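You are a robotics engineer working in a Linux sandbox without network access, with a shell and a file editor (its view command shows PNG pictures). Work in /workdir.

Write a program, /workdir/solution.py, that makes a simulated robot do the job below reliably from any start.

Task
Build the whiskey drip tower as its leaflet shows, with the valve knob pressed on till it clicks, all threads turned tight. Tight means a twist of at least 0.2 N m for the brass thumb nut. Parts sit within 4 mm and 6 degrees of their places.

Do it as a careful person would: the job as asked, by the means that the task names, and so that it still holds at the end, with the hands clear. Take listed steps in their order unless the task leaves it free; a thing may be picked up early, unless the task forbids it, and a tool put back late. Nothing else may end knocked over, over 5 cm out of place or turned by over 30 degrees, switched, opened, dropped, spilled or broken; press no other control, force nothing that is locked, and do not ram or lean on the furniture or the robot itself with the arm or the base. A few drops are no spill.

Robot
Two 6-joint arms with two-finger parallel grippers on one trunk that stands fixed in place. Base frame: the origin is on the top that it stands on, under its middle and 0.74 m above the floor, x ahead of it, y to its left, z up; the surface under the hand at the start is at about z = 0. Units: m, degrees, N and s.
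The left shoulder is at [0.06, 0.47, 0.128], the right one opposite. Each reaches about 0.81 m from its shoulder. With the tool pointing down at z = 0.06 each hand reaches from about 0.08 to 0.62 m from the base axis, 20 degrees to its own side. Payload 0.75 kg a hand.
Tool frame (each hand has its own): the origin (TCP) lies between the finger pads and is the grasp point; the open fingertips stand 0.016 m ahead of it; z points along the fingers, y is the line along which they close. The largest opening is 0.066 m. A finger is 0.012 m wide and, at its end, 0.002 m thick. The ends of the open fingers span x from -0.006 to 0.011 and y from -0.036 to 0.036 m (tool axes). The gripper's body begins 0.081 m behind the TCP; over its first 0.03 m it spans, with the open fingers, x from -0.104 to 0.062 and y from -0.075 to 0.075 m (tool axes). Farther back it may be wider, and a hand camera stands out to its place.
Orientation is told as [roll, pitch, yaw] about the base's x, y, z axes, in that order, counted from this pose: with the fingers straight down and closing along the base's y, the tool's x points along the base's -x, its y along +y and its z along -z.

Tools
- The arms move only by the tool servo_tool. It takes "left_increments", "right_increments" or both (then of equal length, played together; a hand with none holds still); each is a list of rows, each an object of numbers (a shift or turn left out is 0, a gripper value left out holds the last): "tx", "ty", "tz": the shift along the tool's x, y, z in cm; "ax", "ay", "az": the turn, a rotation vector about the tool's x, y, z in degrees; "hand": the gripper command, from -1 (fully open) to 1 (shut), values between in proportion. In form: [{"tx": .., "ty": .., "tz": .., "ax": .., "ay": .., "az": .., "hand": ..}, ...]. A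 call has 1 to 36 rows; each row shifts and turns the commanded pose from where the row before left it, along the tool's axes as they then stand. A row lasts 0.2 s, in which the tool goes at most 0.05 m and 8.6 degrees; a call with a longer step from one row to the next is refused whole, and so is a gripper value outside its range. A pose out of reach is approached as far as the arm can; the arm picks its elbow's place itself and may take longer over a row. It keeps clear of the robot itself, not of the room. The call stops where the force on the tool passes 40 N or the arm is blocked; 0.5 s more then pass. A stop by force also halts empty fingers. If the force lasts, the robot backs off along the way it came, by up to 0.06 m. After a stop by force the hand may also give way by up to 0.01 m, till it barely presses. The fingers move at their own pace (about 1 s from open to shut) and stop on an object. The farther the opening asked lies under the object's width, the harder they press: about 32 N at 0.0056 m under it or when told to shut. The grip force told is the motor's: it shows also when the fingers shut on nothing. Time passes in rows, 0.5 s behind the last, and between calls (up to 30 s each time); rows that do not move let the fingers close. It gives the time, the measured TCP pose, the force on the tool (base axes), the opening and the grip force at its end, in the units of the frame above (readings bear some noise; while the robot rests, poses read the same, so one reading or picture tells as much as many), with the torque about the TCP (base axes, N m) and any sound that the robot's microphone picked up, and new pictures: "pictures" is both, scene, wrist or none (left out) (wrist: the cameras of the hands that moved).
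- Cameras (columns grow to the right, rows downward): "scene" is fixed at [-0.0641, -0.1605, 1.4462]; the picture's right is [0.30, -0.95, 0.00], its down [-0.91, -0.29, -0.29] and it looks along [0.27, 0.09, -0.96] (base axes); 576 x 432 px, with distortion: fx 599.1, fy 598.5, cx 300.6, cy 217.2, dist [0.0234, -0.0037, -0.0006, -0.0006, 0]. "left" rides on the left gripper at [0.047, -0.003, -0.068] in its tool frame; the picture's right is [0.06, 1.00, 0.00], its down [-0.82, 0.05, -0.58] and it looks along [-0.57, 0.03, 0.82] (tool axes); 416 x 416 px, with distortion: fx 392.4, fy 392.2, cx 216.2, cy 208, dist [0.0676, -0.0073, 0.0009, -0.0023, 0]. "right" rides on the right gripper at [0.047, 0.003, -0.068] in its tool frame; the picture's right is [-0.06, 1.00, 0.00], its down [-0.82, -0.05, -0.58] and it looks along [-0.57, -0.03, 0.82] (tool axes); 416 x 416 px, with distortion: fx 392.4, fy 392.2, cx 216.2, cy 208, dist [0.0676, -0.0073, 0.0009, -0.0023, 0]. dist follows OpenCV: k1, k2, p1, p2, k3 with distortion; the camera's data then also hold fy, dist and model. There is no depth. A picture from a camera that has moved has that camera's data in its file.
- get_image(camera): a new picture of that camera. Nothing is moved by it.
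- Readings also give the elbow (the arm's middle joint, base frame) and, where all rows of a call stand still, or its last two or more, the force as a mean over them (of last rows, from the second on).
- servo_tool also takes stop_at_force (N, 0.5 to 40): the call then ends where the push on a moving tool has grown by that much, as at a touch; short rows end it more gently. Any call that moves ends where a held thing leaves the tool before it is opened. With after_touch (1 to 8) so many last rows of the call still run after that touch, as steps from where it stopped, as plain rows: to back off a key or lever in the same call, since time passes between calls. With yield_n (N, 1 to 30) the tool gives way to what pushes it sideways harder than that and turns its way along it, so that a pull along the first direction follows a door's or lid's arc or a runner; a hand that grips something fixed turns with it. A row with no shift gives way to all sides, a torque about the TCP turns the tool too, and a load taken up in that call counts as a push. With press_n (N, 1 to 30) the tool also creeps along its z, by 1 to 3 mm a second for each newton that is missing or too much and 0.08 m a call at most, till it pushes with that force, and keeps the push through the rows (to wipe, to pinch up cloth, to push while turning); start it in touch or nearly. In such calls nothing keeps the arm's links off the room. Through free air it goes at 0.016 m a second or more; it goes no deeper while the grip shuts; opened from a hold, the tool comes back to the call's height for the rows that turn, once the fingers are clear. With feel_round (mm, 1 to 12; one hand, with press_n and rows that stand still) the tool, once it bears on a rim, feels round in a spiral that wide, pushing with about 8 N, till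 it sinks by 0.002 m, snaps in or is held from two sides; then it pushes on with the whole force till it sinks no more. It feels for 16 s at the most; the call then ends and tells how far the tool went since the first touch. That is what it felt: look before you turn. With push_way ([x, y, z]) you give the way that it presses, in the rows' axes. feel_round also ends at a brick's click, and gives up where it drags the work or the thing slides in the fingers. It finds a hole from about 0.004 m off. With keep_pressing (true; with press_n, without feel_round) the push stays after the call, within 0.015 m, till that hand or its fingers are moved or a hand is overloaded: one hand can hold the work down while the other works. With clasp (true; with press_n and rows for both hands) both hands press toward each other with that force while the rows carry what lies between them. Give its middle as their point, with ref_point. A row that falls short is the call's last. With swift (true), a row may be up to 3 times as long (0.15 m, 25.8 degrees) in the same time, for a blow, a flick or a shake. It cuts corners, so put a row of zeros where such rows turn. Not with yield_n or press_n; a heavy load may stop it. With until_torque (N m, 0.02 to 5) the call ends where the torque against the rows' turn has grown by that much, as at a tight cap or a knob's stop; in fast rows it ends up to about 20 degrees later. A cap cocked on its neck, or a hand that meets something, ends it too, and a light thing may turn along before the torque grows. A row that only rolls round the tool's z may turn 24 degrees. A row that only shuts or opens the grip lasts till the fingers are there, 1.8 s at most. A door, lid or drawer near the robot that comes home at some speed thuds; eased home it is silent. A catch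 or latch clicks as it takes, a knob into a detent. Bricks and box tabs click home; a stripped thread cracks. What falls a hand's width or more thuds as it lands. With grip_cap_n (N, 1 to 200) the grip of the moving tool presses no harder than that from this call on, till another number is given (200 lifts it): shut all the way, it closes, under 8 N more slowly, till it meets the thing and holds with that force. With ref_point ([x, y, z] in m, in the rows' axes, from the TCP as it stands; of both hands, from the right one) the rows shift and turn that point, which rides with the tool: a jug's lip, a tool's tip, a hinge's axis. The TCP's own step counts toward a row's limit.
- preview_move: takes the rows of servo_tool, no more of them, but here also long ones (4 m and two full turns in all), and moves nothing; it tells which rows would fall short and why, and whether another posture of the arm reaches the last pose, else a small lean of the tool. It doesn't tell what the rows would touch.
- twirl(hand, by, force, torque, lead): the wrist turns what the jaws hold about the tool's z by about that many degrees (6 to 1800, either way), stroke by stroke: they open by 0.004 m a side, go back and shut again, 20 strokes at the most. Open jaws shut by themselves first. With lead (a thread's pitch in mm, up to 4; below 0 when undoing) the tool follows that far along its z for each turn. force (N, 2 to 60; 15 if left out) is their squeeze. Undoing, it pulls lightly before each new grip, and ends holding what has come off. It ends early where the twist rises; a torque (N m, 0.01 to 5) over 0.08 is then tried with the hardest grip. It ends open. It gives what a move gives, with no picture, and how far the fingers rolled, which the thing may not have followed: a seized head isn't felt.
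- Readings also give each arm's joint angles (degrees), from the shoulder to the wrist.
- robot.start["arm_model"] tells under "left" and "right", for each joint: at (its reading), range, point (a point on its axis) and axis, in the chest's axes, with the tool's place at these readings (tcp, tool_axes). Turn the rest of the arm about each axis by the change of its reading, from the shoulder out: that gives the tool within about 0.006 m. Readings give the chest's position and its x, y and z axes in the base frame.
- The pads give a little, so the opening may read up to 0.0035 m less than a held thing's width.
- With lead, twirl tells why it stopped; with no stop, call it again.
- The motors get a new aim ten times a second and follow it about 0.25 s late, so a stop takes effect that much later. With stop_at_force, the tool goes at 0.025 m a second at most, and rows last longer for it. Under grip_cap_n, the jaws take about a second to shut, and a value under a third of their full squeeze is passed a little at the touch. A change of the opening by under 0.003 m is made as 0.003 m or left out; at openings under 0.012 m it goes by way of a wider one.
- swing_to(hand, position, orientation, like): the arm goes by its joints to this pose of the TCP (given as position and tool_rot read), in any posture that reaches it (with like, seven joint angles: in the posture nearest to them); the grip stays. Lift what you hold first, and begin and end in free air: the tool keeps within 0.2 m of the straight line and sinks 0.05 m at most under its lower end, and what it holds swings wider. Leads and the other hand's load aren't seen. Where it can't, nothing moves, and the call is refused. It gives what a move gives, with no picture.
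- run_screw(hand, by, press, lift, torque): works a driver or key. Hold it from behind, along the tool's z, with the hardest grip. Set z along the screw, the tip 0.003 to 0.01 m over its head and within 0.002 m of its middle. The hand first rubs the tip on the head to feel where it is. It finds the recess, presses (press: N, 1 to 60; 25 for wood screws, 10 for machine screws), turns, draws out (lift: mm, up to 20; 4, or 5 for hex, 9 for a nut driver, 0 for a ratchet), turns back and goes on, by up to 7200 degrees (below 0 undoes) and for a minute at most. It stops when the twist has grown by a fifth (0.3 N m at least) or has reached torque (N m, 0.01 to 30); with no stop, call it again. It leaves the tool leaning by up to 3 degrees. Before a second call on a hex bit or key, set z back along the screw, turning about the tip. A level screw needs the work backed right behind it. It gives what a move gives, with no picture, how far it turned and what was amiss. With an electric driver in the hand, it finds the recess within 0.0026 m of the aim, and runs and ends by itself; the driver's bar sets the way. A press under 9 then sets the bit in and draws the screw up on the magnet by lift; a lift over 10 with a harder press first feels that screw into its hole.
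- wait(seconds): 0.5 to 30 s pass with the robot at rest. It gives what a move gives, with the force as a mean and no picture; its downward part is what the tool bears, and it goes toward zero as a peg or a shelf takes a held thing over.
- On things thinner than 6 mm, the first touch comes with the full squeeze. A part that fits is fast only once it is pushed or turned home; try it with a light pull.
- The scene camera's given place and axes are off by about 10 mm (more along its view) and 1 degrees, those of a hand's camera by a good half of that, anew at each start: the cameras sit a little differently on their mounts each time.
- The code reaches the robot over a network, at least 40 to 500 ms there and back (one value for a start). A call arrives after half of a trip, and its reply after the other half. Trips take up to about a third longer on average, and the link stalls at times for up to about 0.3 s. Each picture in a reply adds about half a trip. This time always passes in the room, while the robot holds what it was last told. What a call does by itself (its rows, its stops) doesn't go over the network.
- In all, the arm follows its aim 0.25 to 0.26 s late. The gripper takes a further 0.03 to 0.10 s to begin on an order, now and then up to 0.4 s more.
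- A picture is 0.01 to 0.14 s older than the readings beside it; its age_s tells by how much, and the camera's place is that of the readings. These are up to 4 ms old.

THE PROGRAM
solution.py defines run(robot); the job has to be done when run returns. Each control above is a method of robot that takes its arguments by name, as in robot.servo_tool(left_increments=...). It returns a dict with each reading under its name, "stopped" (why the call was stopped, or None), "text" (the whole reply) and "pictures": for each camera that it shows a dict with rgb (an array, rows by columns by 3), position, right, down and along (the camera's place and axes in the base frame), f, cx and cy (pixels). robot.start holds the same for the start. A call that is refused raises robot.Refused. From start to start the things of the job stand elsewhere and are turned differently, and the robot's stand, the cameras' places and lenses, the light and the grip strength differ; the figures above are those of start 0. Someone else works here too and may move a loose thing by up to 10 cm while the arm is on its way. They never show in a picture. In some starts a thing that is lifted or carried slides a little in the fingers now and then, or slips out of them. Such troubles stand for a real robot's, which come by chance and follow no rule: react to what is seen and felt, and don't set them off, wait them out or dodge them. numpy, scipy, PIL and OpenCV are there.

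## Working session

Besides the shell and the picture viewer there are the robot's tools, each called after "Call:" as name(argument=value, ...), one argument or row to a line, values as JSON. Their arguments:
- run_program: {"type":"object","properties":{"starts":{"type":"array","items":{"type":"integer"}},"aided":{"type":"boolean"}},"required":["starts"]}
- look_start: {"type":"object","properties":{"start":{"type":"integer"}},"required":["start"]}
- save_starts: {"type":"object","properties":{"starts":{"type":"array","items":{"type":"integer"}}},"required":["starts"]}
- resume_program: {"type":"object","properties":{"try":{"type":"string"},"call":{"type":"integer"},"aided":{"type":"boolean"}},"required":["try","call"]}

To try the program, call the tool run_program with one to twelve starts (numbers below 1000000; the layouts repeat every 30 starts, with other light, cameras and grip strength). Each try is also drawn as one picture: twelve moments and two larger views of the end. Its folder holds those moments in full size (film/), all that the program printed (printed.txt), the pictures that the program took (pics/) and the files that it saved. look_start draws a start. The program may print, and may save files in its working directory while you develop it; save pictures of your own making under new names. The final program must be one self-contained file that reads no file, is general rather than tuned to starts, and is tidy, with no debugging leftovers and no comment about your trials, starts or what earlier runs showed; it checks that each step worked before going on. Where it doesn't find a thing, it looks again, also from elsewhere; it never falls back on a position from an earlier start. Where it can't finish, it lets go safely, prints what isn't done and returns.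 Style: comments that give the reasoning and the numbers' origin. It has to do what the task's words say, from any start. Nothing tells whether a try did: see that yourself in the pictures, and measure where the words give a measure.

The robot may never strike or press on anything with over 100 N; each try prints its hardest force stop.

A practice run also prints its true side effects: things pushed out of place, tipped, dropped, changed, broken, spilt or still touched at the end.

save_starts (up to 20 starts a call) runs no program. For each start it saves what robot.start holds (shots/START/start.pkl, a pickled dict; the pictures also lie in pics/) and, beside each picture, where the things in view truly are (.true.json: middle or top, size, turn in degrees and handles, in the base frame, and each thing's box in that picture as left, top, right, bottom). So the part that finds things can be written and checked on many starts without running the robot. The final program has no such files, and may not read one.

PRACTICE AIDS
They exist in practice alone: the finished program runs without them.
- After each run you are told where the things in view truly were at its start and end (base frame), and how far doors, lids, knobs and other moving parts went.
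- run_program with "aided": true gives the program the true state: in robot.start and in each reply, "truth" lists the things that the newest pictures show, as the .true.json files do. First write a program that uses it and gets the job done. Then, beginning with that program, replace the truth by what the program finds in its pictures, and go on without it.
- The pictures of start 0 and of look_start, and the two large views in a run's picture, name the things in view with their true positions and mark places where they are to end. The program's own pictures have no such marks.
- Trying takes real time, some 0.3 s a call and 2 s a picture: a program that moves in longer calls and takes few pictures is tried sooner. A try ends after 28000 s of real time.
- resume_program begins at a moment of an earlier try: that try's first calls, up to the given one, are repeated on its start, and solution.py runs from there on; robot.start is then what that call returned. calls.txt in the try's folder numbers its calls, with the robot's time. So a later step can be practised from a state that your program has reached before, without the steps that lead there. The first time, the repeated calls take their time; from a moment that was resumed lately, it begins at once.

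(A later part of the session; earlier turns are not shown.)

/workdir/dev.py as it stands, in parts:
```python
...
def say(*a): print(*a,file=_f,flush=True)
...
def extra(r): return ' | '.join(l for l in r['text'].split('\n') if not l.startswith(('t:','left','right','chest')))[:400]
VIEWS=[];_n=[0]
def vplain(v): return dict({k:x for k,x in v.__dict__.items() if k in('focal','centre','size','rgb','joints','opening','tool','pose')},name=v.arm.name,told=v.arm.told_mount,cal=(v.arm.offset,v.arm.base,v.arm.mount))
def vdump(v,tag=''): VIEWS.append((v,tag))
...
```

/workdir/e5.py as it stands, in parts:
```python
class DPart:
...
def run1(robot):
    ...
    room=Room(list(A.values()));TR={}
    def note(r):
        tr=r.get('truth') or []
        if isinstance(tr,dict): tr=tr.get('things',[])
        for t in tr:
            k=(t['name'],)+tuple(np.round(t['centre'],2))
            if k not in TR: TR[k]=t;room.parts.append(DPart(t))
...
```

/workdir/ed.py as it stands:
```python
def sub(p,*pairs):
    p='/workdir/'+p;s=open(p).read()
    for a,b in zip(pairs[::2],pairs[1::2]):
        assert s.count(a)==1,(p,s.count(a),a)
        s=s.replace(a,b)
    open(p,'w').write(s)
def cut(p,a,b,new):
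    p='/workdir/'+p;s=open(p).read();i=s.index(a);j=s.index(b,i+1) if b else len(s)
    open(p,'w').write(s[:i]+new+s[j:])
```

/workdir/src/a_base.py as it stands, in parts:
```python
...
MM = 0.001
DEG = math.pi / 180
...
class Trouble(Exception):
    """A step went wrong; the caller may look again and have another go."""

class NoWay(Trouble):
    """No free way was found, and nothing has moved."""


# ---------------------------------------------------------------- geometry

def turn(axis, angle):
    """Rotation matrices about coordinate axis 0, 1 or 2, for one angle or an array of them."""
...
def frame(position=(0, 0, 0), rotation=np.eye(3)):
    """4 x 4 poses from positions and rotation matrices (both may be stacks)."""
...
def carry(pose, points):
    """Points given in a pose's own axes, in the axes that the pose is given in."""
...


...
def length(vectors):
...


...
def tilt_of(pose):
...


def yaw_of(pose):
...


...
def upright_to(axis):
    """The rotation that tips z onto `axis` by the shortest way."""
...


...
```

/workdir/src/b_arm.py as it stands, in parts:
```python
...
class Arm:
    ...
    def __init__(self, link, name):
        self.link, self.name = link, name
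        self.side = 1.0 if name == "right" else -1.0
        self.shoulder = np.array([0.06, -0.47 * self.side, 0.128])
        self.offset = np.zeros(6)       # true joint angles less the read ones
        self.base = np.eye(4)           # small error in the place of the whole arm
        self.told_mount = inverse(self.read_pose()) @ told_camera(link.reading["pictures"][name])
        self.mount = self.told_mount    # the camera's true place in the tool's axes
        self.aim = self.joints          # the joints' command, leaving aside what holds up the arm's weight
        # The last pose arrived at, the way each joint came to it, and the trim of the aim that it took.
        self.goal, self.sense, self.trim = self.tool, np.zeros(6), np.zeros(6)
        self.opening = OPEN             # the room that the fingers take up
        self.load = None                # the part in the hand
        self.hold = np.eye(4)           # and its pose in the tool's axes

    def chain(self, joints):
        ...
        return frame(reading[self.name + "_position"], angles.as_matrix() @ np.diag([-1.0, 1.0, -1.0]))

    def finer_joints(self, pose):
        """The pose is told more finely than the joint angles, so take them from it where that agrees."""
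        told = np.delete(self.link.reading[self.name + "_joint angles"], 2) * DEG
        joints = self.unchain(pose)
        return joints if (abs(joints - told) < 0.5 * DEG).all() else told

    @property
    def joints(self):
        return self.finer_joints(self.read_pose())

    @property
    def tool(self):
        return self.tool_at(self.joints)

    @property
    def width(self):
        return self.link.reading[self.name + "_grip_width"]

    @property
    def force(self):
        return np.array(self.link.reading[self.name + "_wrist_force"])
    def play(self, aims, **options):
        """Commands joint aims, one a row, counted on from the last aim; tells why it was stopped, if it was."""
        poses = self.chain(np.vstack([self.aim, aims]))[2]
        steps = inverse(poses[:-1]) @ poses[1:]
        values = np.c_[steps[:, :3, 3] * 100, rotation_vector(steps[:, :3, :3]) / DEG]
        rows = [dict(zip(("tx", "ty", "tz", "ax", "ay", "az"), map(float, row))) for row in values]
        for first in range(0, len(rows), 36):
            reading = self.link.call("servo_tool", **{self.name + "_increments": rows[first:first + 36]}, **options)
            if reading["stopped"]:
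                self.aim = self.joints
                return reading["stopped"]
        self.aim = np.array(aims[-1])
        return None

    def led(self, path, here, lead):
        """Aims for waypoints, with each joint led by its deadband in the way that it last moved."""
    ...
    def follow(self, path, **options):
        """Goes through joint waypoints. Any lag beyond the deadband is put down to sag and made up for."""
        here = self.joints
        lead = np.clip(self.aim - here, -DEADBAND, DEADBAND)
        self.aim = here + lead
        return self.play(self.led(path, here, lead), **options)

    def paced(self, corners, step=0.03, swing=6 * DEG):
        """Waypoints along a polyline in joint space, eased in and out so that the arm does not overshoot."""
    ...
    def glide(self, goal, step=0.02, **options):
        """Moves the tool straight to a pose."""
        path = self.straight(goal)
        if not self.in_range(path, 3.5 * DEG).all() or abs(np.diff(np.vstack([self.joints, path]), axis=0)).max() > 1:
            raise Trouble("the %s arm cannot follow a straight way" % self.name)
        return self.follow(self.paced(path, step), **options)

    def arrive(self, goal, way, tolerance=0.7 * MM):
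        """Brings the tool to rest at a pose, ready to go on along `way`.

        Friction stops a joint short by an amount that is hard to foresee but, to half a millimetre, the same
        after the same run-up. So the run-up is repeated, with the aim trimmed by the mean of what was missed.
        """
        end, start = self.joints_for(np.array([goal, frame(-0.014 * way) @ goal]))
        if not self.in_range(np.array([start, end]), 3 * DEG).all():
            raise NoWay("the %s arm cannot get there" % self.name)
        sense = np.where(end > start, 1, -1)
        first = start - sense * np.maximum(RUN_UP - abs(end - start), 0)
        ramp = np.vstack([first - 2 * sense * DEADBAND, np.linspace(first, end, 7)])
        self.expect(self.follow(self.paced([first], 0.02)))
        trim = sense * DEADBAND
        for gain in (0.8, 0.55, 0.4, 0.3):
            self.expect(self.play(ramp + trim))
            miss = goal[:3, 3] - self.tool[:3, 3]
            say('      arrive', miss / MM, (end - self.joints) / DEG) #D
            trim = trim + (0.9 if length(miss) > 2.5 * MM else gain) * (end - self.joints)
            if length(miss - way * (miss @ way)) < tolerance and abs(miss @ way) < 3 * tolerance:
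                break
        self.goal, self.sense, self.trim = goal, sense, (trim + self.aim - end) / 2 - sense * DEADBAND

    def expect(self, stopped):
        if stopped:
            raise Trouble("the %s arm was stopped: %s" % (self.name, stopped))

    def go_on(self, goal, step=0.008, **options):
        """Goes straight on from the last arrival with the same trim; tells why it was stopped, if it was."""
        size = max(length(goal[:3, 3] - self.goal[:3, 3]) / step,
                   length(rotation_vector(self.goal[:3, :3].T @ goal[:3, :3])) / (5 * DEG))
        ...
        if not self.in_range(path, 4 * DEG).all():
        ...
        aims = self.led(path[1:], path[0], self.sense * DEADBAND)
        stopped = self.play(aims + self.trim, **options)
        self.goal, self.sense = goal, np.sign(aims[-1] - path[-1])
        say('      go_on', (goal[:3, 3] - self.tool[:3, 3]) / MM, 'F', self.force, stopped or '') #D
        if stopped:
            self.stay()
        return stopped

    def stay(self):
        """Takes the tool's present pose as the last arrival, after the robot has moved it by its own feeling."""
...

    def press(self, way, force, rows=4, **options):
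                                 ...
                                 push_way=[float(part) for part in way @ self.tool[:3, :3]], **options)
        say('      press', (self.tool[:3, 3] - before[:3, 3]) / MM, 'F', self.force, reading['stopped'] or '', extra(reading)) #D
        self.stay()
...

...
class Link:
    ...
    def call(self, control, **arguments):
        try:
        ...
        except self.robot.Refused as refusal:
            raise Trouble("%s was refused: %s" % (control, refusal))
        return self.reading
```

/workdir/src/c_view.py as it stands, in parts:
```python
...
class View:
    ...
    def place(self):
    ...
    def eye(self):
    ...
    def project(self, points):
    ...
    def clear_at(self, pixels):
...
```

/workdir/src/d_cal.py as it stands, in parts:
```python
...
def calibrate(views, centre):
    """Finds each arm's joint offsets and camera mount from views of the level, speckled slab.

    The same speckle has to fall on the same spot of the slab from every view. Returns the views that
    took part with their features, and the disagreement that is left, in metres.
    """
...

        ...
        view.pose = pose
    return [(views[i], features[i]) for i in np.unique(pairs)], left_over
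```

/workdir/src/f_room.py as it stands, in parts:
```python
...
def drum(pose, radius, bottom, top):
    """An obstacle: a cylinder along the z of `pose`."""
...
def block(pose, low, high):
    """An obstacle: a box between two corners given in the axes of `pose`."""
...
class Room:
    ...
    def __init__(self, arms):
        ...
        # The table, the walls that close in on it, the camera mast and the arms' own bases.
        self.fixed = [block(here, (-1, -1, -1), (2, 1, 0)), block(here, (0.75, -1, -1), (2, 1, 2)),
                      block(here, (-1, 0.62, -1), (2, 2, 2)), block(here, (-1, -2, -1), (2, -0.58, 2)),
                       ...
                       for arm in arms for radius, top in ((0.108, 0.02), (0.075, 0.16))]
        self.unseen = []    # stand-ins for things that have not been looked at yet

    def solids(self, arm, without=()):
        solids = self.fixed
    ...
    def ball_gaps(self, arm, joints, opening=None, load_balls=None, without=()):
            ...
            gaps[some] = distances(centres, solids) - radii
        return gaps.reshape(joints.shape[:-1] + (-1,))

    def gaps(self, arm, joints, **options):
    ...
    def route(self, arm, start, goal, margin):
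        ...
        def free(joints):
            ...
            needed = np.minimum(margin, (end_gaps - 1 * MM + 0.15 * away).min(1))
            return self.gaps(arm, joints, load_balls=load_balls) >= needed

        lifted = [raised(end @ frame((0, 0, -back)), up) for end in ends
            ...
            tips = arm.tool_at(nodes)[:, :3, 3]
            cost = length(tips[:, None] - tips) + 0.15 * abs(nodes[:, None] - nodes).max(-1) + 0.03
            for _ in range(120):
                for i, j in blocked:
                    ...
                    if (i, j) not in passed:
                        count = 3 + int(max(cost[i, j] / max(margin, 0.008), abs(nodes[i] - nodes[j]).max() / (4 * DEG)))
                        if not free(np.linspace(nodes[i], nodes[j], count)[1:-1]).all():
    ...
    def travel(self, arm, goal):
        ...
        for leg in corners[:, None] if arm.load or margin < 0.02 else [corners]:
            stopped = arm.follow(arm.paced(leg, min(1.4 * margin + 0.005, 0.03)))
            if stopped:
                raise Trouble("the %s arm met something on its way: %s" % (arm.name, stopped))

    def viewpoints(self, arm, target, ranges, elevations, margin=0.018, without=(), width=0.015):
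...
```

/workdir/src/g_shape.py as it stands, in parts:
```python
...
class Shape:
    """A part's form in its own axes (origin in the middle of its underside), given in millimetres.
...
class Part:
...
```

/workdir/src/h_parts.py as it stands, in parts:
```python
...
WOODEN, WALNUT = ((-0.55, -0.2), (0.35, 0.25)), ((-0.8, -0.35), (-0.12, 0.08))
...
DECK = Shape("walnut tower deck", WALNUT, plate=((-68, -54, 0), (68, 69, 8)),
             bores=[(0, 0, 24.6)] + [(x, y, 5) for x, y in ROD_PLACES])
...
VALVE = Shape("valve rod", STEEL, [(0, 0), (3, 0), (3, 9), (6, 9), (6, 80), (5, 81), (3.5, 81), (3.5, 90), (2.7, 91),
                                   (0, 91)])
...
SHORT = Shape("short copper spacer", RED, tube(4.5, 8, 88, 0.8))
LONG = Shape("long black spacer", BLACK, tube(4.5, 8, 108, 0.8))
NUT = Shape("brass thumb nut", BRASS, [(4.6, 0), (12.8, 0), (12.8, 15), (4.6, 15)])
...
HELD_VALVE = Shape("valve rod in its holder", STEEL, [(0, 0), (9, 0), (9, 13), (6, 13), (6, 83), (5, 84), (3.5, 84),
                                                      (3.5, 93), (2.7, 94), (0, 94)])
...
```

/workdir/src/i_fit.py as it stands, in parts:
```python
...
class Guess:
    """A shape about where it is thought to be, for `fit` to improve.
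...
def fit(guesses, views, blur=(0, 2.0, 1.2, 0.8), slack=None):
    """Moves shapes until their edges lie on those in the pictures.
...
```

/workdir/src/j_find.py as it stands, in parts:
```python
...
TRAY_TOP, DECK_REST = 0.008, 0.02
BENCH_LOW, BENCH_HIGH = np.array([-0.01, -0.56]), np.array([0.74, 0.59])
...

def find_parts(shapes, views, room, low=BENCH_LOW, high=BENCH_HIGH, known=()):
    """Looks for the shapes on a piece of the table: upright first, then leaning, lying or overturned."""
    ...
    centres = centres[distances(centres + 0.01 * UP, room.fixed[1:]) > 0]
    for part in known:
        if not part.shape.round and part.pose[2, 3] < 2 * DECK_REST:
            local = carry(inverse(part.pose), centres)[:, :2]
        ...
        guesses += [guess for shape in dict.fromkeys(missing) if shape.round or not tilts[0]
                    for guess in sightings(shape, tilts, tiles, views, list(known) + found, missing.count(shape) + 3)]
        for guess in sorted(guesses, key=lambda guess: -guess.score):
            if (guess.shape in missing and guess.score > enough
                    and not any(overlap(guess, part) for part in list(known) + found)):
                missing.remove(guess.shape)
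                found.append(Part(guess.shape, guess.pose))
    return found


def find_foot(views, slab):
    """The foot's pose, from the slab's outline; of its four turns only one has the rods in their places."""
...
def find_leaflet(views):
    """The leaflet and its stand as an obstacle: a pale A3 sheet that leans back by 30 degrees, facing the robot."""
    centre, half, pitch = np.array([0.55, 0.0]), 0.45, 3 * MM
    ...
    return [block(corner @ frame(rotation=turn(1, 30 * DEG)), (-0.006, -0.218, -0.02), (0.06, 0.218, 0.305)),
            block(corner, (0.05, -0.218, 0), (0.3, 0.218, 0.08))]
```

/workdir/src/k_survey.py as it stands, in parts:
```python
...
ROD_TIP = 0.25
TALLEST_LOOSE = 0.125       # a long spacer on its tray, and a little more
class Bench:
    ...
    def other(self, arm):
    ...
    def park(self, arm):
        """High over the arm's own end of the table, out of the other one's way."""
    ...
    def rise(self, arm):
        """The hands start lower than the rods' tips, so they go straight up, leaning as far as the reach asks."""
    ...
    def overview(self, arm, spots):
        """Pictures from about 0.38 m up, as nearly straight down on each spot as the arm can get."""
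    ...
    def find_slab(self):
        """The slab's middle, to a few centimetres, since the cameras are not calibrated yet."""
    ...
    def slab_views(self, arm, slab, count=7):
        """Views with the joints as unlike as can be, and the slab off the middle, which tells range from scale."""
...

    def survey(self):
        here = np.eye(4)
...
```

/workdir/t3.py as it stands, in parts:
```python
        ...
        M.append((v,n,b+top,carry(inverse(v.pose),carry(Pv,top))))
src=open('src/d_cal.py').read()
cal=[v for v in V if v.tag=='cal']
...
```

```bash
cd /workdir && python3 - <<'EOF'
from ed import *
sub('src/a_base.py','''class NoWay(Trouble):
    """No free way was found, and nothing has moved."""
''','''class NoWay(Trouble):
    """No free way or grasp was found."""


class Stopped(Trouble):
    """The robot ended a move early: by force, by torque, or because the load left the hand."""
''')
sub('src/b_arm.py',
'''counted on from the last aim; tells why it was stopped, if it was."""''','''counted on from the last aim."""''',
'''                self.aim = self.joints
                return reading["stopped"]
        self.aim = np.array(aims[-1])
        return None
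''','''                self.stay()
                raise Stopped("the %s arm was stopped: %s" % (self.name, reading["stopped"]))
        self.aim = np.array(aims[-1])
''',
"        return self.play(self.led(path, here, lead), **options)","        self.play(self.led(path, here, lead), **options)",
'''            raise Trouble("the %s arm cannot follow a straight way" % self.name)
        return self.follow(''','''            raise NoWay("the %s arm cannot follow a straight way" % self.name)
        self.follow(''',
"self.expect(self.follow(self.paced([first], 0.02)))","self.follow(self.paced([first], 0.02))",
"self.expect(self.play(ramp + trim))","self.play(ramp + trim)",
"say('      arrive', miss / MM, (end - self.joints) / DEG) #D","say('      arrive', miss / MM) #D",
'''    def expect(self, stopped):
        if stopped:
            raise Trouble("the %s arm was stopped: %s" % (self.name, stopped))

''','',
'''with the same trim; tells why it was stopped, if it was."""''','''with the same trim."""''',
"        stopped = self.play(aims + self.trim, **options)","        self.play(aims + self.trim, **options)",
''''F', self.force, stopped or '') #D
        if stopped:
            self.stay()
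        return stopped
''',''''F', self.force) #D
''',
'''        self.stay()
        return reading["stopped"]
''','''        self.stay()
        return reading
''',
'''        self.hold = np.eye(4)           # and its pose in the tool's axes
''','''        self.hold = np.eye(4)           # its pose in the tool's axes
        self.grasp = None               # and how it was taken
''',
'''    @property
    def force(self):''','''    @property
    def holding(self):
        """Whether the fingers stand as they should on the load; the pads give by up to 3.5 mm."""
        return self.load is not None and -4.5 * MM < self.width - self.grasp.width < 2 * MM

    @property
    def force(self):''',
'''            raise Trouble("%s was refused: %s" % (control, refusal))
''','''            raise Trouble("%s was refused: %s" % (control, refusal))
        note(self.reading) #D
''')
sub('src/f_room.py',
"block(here, (0.75, -1, -1), (2, 1, 2)),","block(here, (0.69, -1, -1), (2, 1, 2)),",
'''        self.unseen = []    # stand-ins for things that have not been looked at yet
''','''        self.unseen = []    # stand-ins for things that have not been looked at yet
        self.bumps = []     # (arm, posture) where something unknown was met
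''',
'''        return gaps.reshape(joints.shape[:-1] + (-1,))
''','''        return gaps.reshape(joints.shape[:-1] + gaps.shape[-1:])
''',
'''            return self.gaps(arm, joints, load_balls=load_balls) >= needed
''','''            for bumped, posture in self.bumps:
                needed[(bumped is arm) & (abs(joints - posture)[:, :5].max(1) < 4 * DEG)] = np.inf
            return self.gaps(arm, joints, load_balls=load_balls) >= needed
''',
'''            cost = length(tips[:, None] - tips) + 0.15 * abs(nodes[:, None] - nodes).max(-1) + 0.03
''','''            # Going along low down counts for more, since things there may have been moved unseen.
            low = np.clip(1.2 - np.minimum(tips[:, None, 2], tips[:, 2]) / 0.15, 0, 1)
            cost = (length(tips[:, None] - tips) + 3 * low * length(tips[:, None, :2] - tips[:, :2])
                    + 0.15 * abs(nodes[:, None] - nodes).max(-1) + 0.03)
''',
'''count = 3 + int(max(cost[i, j] / max(margin, 0.008), abs(nodes[i] - nodes[j]).max() / (4 * DEG)))''',
'''count = 3 + int(max(length(tips[i] - tips[j]) / max(0.7 * margin, 0.006),
                                            abs(nodes[i] - nodes[j]).max() / (2.5 * DEG)))''',
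'''            stopped = arm.follow(arm.paced(leg, min(1.4 * margin + 0.005, 0.03)))
            if stopped:
                raise Trouble("the %s arm met something on its way: %s" % (arm.name, stopped))
''','''            path = np.vstack([arm.joints, arm.paced(leg, min(1.4 * margin + 0.005, 0.03))])
            try:
                arm.follow(path[1:])
            except Stopped as stop:
                if arm.load:
                    raise
                reached = length(path - arm.joints).argmin()
                self.bumps.append((arm, path[min(reached + 1, len(path) - 1)]))
                arm.follow(arm.paced(path[reached::-1][:4], 0.015))
                raise NoWay(str(stop))
''')
sub('src/h_parts.py','''KIT = [''','''HOLDER = Shape("valve rod's holder", WOODEN, [(3.5, 0), (9, 0), (9, 13), (3.5, 13)])
TRAY = Shape("tray", WOODEN, plate=((-150, -150, 0), (150, 150, 8)))
KIT = [''')
sub('src/j_find.py','''    """The leaflet and its stand as an obstacle: a pale A3 sheet that leans back by 30 degrees, facing the robot."""''',
'''    """Obstacles for the leaflet, a pale A3 sheet that leans back by 30 degrees, its stand and the wall behind."""''',
'''            block(corner, (0.05, -0.218, 0), (0.3, 0.218, 0.08))]
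''','''            block(corner, (0.05, -0.218, 0), (0.3, 0.218, 0.08)), block(corner, (0.195, -1, -1), (1, 1, 2))]


def find_trays(views, parts):
    """The decks lie side by side at the far end of one tray; the valve rod stands at the far end of the other."""
    decks = [part.pose for part in parts if part.shape is DECK]
    poses = [frame((part.pose[0, 3] - 0.103, part.pose[1, 3], 0)) for part in parts if part.shape is HOLDER]
    if len(decks) == 2:
        poses.append(frame((decks[0][:3, 3] + decks[1][:3, 3]) / 2 * (1, 1, 0), decks[0][:3, :3]) @ frame((0, -0.057, 0)))
    return [Part(TRAY, fit([Guess(TRAY, pose, (6 * MM, 6 * MM, 0.01 * MM), (0.01 * DEG, 0.01 * DEG, 2 * DEG))],
                           views, (0, 3, 1.5))[0].pose) for pose in poses]
''',
'''def find_parts(shapes, views, room, low=BENCH_LOW, high=BENCH_HIGH, known=()):''','''def find_parts(shapes, views, room, low=BENCH_LOW, high=BENCH_HIGH):''',
'''    for part in known:
        if not part.shape.round and part.pose[2, 3] < 2 * DECK_REST:''','''    known = [part for part in room.parts if part.shape is not TRAY and all(part is not arm.load for arm in room.arms)]
    for part in known:
        if not part.shape.round and part.pose[2, 3] < 2 * DECK_REST:''',
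"tiles, views, list(known) + found,","tiles, views, known + found,",
"for part in list(known) + found)):","for part in known + found)):",
'''                found.append(Part(guess.shape, guess.pose))
''','''                found.append(Part(guess.shape, settled(guess.shape, guess.pose)))
                say('   found', guess.shape.name, guess.pose[:3, 3] / MM, 'tilt %.0f score %.2f' % (tilt_of(guess.pose) / DEG, guess.score)) #D
''',
'''def find_parts(''','''def settled(shape, pose):
    """A part that is the same from both ends is taken as top up, and one that is all but upright as upright."""
    if shape in (SHORT, LONG, NUT) and pose[2, 2] < 0:
        pose = pose @ frame(2 * shape.middle, turn(0, math.pi))
    if tilt_of(pose) < 2.5 * DEG + 0.6 * MM / max(shape.radius, shape.height / 2):
        middle = carry(pose, shape.middle)
        pose = frame(middle, upright_to(pose[:3, 2]).T) @ frame(-middle) @ pose
    return pose


def find_parts(''')
cut('src/k_survey.py','    def survey(self):',None,'''    def sweep(self, arm, shift=0.0):
        """Pictures of the arm's whole half of the table."""
        return self.overview(arm, [(x + shift, (shift - y) * arm.side) for row, y in enumerate((0.46, 0.33, 0.2, 0.06))
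                                   for x in (0.14, 0.3, 0.45, 0.59)[::1 if row % 2 else -1]])

    def survey(self):
        """Calibrates both arms and finds the foot, the furniture and the parts."""
        here, room = np.eye(4), self.room
        for arm in self.arms:
            self.rise(arm)
        room.unseen = [block(here, (0.1, -0.3, 0), (0.8, 0.3, ROD_TIP + 0.01))]
        for arm in self.arms:
            self.park(arm)
        slab = self.find_slab()
        room.unseen = [block(here, (0.0, -0.38, 0), (0.8, 0.38, TALLEST_LOOSE)),
                       block(here, (0.15, -0.6, 0), (0.8, 0.6, TALLEST_LOOSE)),
                       block(here, (0.55, -0.32, 0), (0.8, 0.28, ROD_TIP + 0.02)), drum(frame(slab), 0.12, 0, ROD_TIP)]
        views = []
        for arm in self.arms:
            views += self.sweep(arm) + self.slab_views(arm, slab)
            self.park(arm)
        for more in (10, 13, 0):
            near = [view for view in views if view.clear_at(view.project(slab))]
            used, left_over = calibrate(near, slab)
            say('calibrate', len(near), len(used), left_over / MM) #D
            if left_over < 0.25 * MM and all(sum(view.arm is arm for view in used) >= 5 for arm in self.arms):
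                break
            if not more:
                raise Trouble("the cameras could not be calibrated")
            for arm in self.arms:
                views += self.slab_views(arm, slab, more)
                self.park(arm)
        for view in views:
            if view not in used:
                view.place()
        for view in views: vdump(view) #D
        self.foot = find_foot(near, slab)
        self.foot.fitted = True
        room.parts.append(self.foot)
        leaflet = find_leaflet(views)
        room.fixed[1:2] = leaflet[::-1]
        self.take_in(find_parts(KIT, views, room))
        room.parts += find_trays(views, room.parts)
        room.unseen = []
        say('foot', self.foot.pose[:3, 3] / MM, yaw_of(self.foot.pose) / DEG, 'trays', [(p.pose[:2, 3] / MM, round(yaw_of(p.pose) / DEG)) for p in room.parts if p.shape is TRAY], 'parts', len(room.parts)) #D

    def take_in(self, parts):
        for part in parts:
            if part.shape is HELD_VALVE:
                self.room.parts += [Part(HOLDER, part.pose), Part(VALVE, part.pose @ frame((0, 0, 3 * MM)))]
            else:
                self.room.parts.append(part)

    def search(self, shape, around=None):
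        """Looks for a part that was moved, dropped or overlooked: first around a point, then all over the table."""
        shapes = [shape]
        if shape is VALVE and all(part.shape is not HOLDER for part in self.room.parts):
            shapes = [HELD_VALVE]
        free = [arm for arm in self.arms if not arm.load]
        found, views = [], []
        try:
            if around is not None:
                self.room.unseen = [drum(frame(around * (1, 1, 0)), 0.14, 0, shape.height + DECK_REST)]
                for arm in sorted(free, key=lambda arm: length(arm.shoulder - around)):
                    views += self.overview(arm, [around[:2] + 0.07 * turn(2, angle)[:2, 0]
                                                 for angle in np.arange(5) * 72 * DEG])
                    self.park(arm)
                    found = find_parts(shapes, views, self.room, around[:2] - 0.15, around[:2] + 0.16)
                    if found:
                        return self.take_in(found)
            self.room.unseen = [block(np.eye(4), (0.15, -0.6, 0), (0.8, 0.6, TALLEST_LOOSE))]
            for shift in (-0.03, 0.035):
                for arm in free:
                    views += self.sweep(arm, shift)
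                    self.park(arm)
                found = find_parts(shapes, views, self.room)
                if found:
                    return self.take_in(found)
        finally:
            self.room.unseen = []
        raise Trouble("the %s is nowhere to be seen" % shape.name)
''')
sub('src/d_cal.py','''Returns the views that
    took part with their features, and the disagreement''','''Returns the views that
    took part, and the disagreement''',"return [(views[i], features[i]) for i in np.unique(pairs)], left_over","return [views[i] for i in np.unique(pairs)], left_over")
sub('dev.py',"VIEWS=[];","def note(r):\n    if r.get('stopped') or extra(r): say('      !! t=%.0f'%r['t'],r.get('stopped') or '',extra(r))\nVIEWS=[];")
sub('src/b_arm.py',"'F', self.force, reading['stopped'] or '', extra(reading)) #D","'F', self.force) #D")
EOF
sed -n '/def crowding/,/def route/p' src/f_room.py | head -3; grep -n "calibrate" -A3 e7.py | head -20
```

```text
    def crowding(self, arm, joints, opening, without=()):
        """A cost for working in each of a stack of postures: near 0 in the open, infinite where it cannot be done."""
        gaps = self.ball_gaps(arm, joints, opening, without=without)
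6:    used,left=calibrate(close+[v for v in wide if v.clear_at(v.project(slab))],slab);say('cal',len(used),left*1000,time.process_time())
7-    for a in b.arms: say(a.name,a.offset/DEG,(inverse(a.told_mount)@a.mount)[:3,3]*1000,(carry(a.base,a.shoulder)-a.shoulder)*1000,rotation_vector(a.base[:3,:3])/DEG)
8-    for v in wide: v.place()
9-    pickle.dump(slab,open('extra.pkl','wb'))
```

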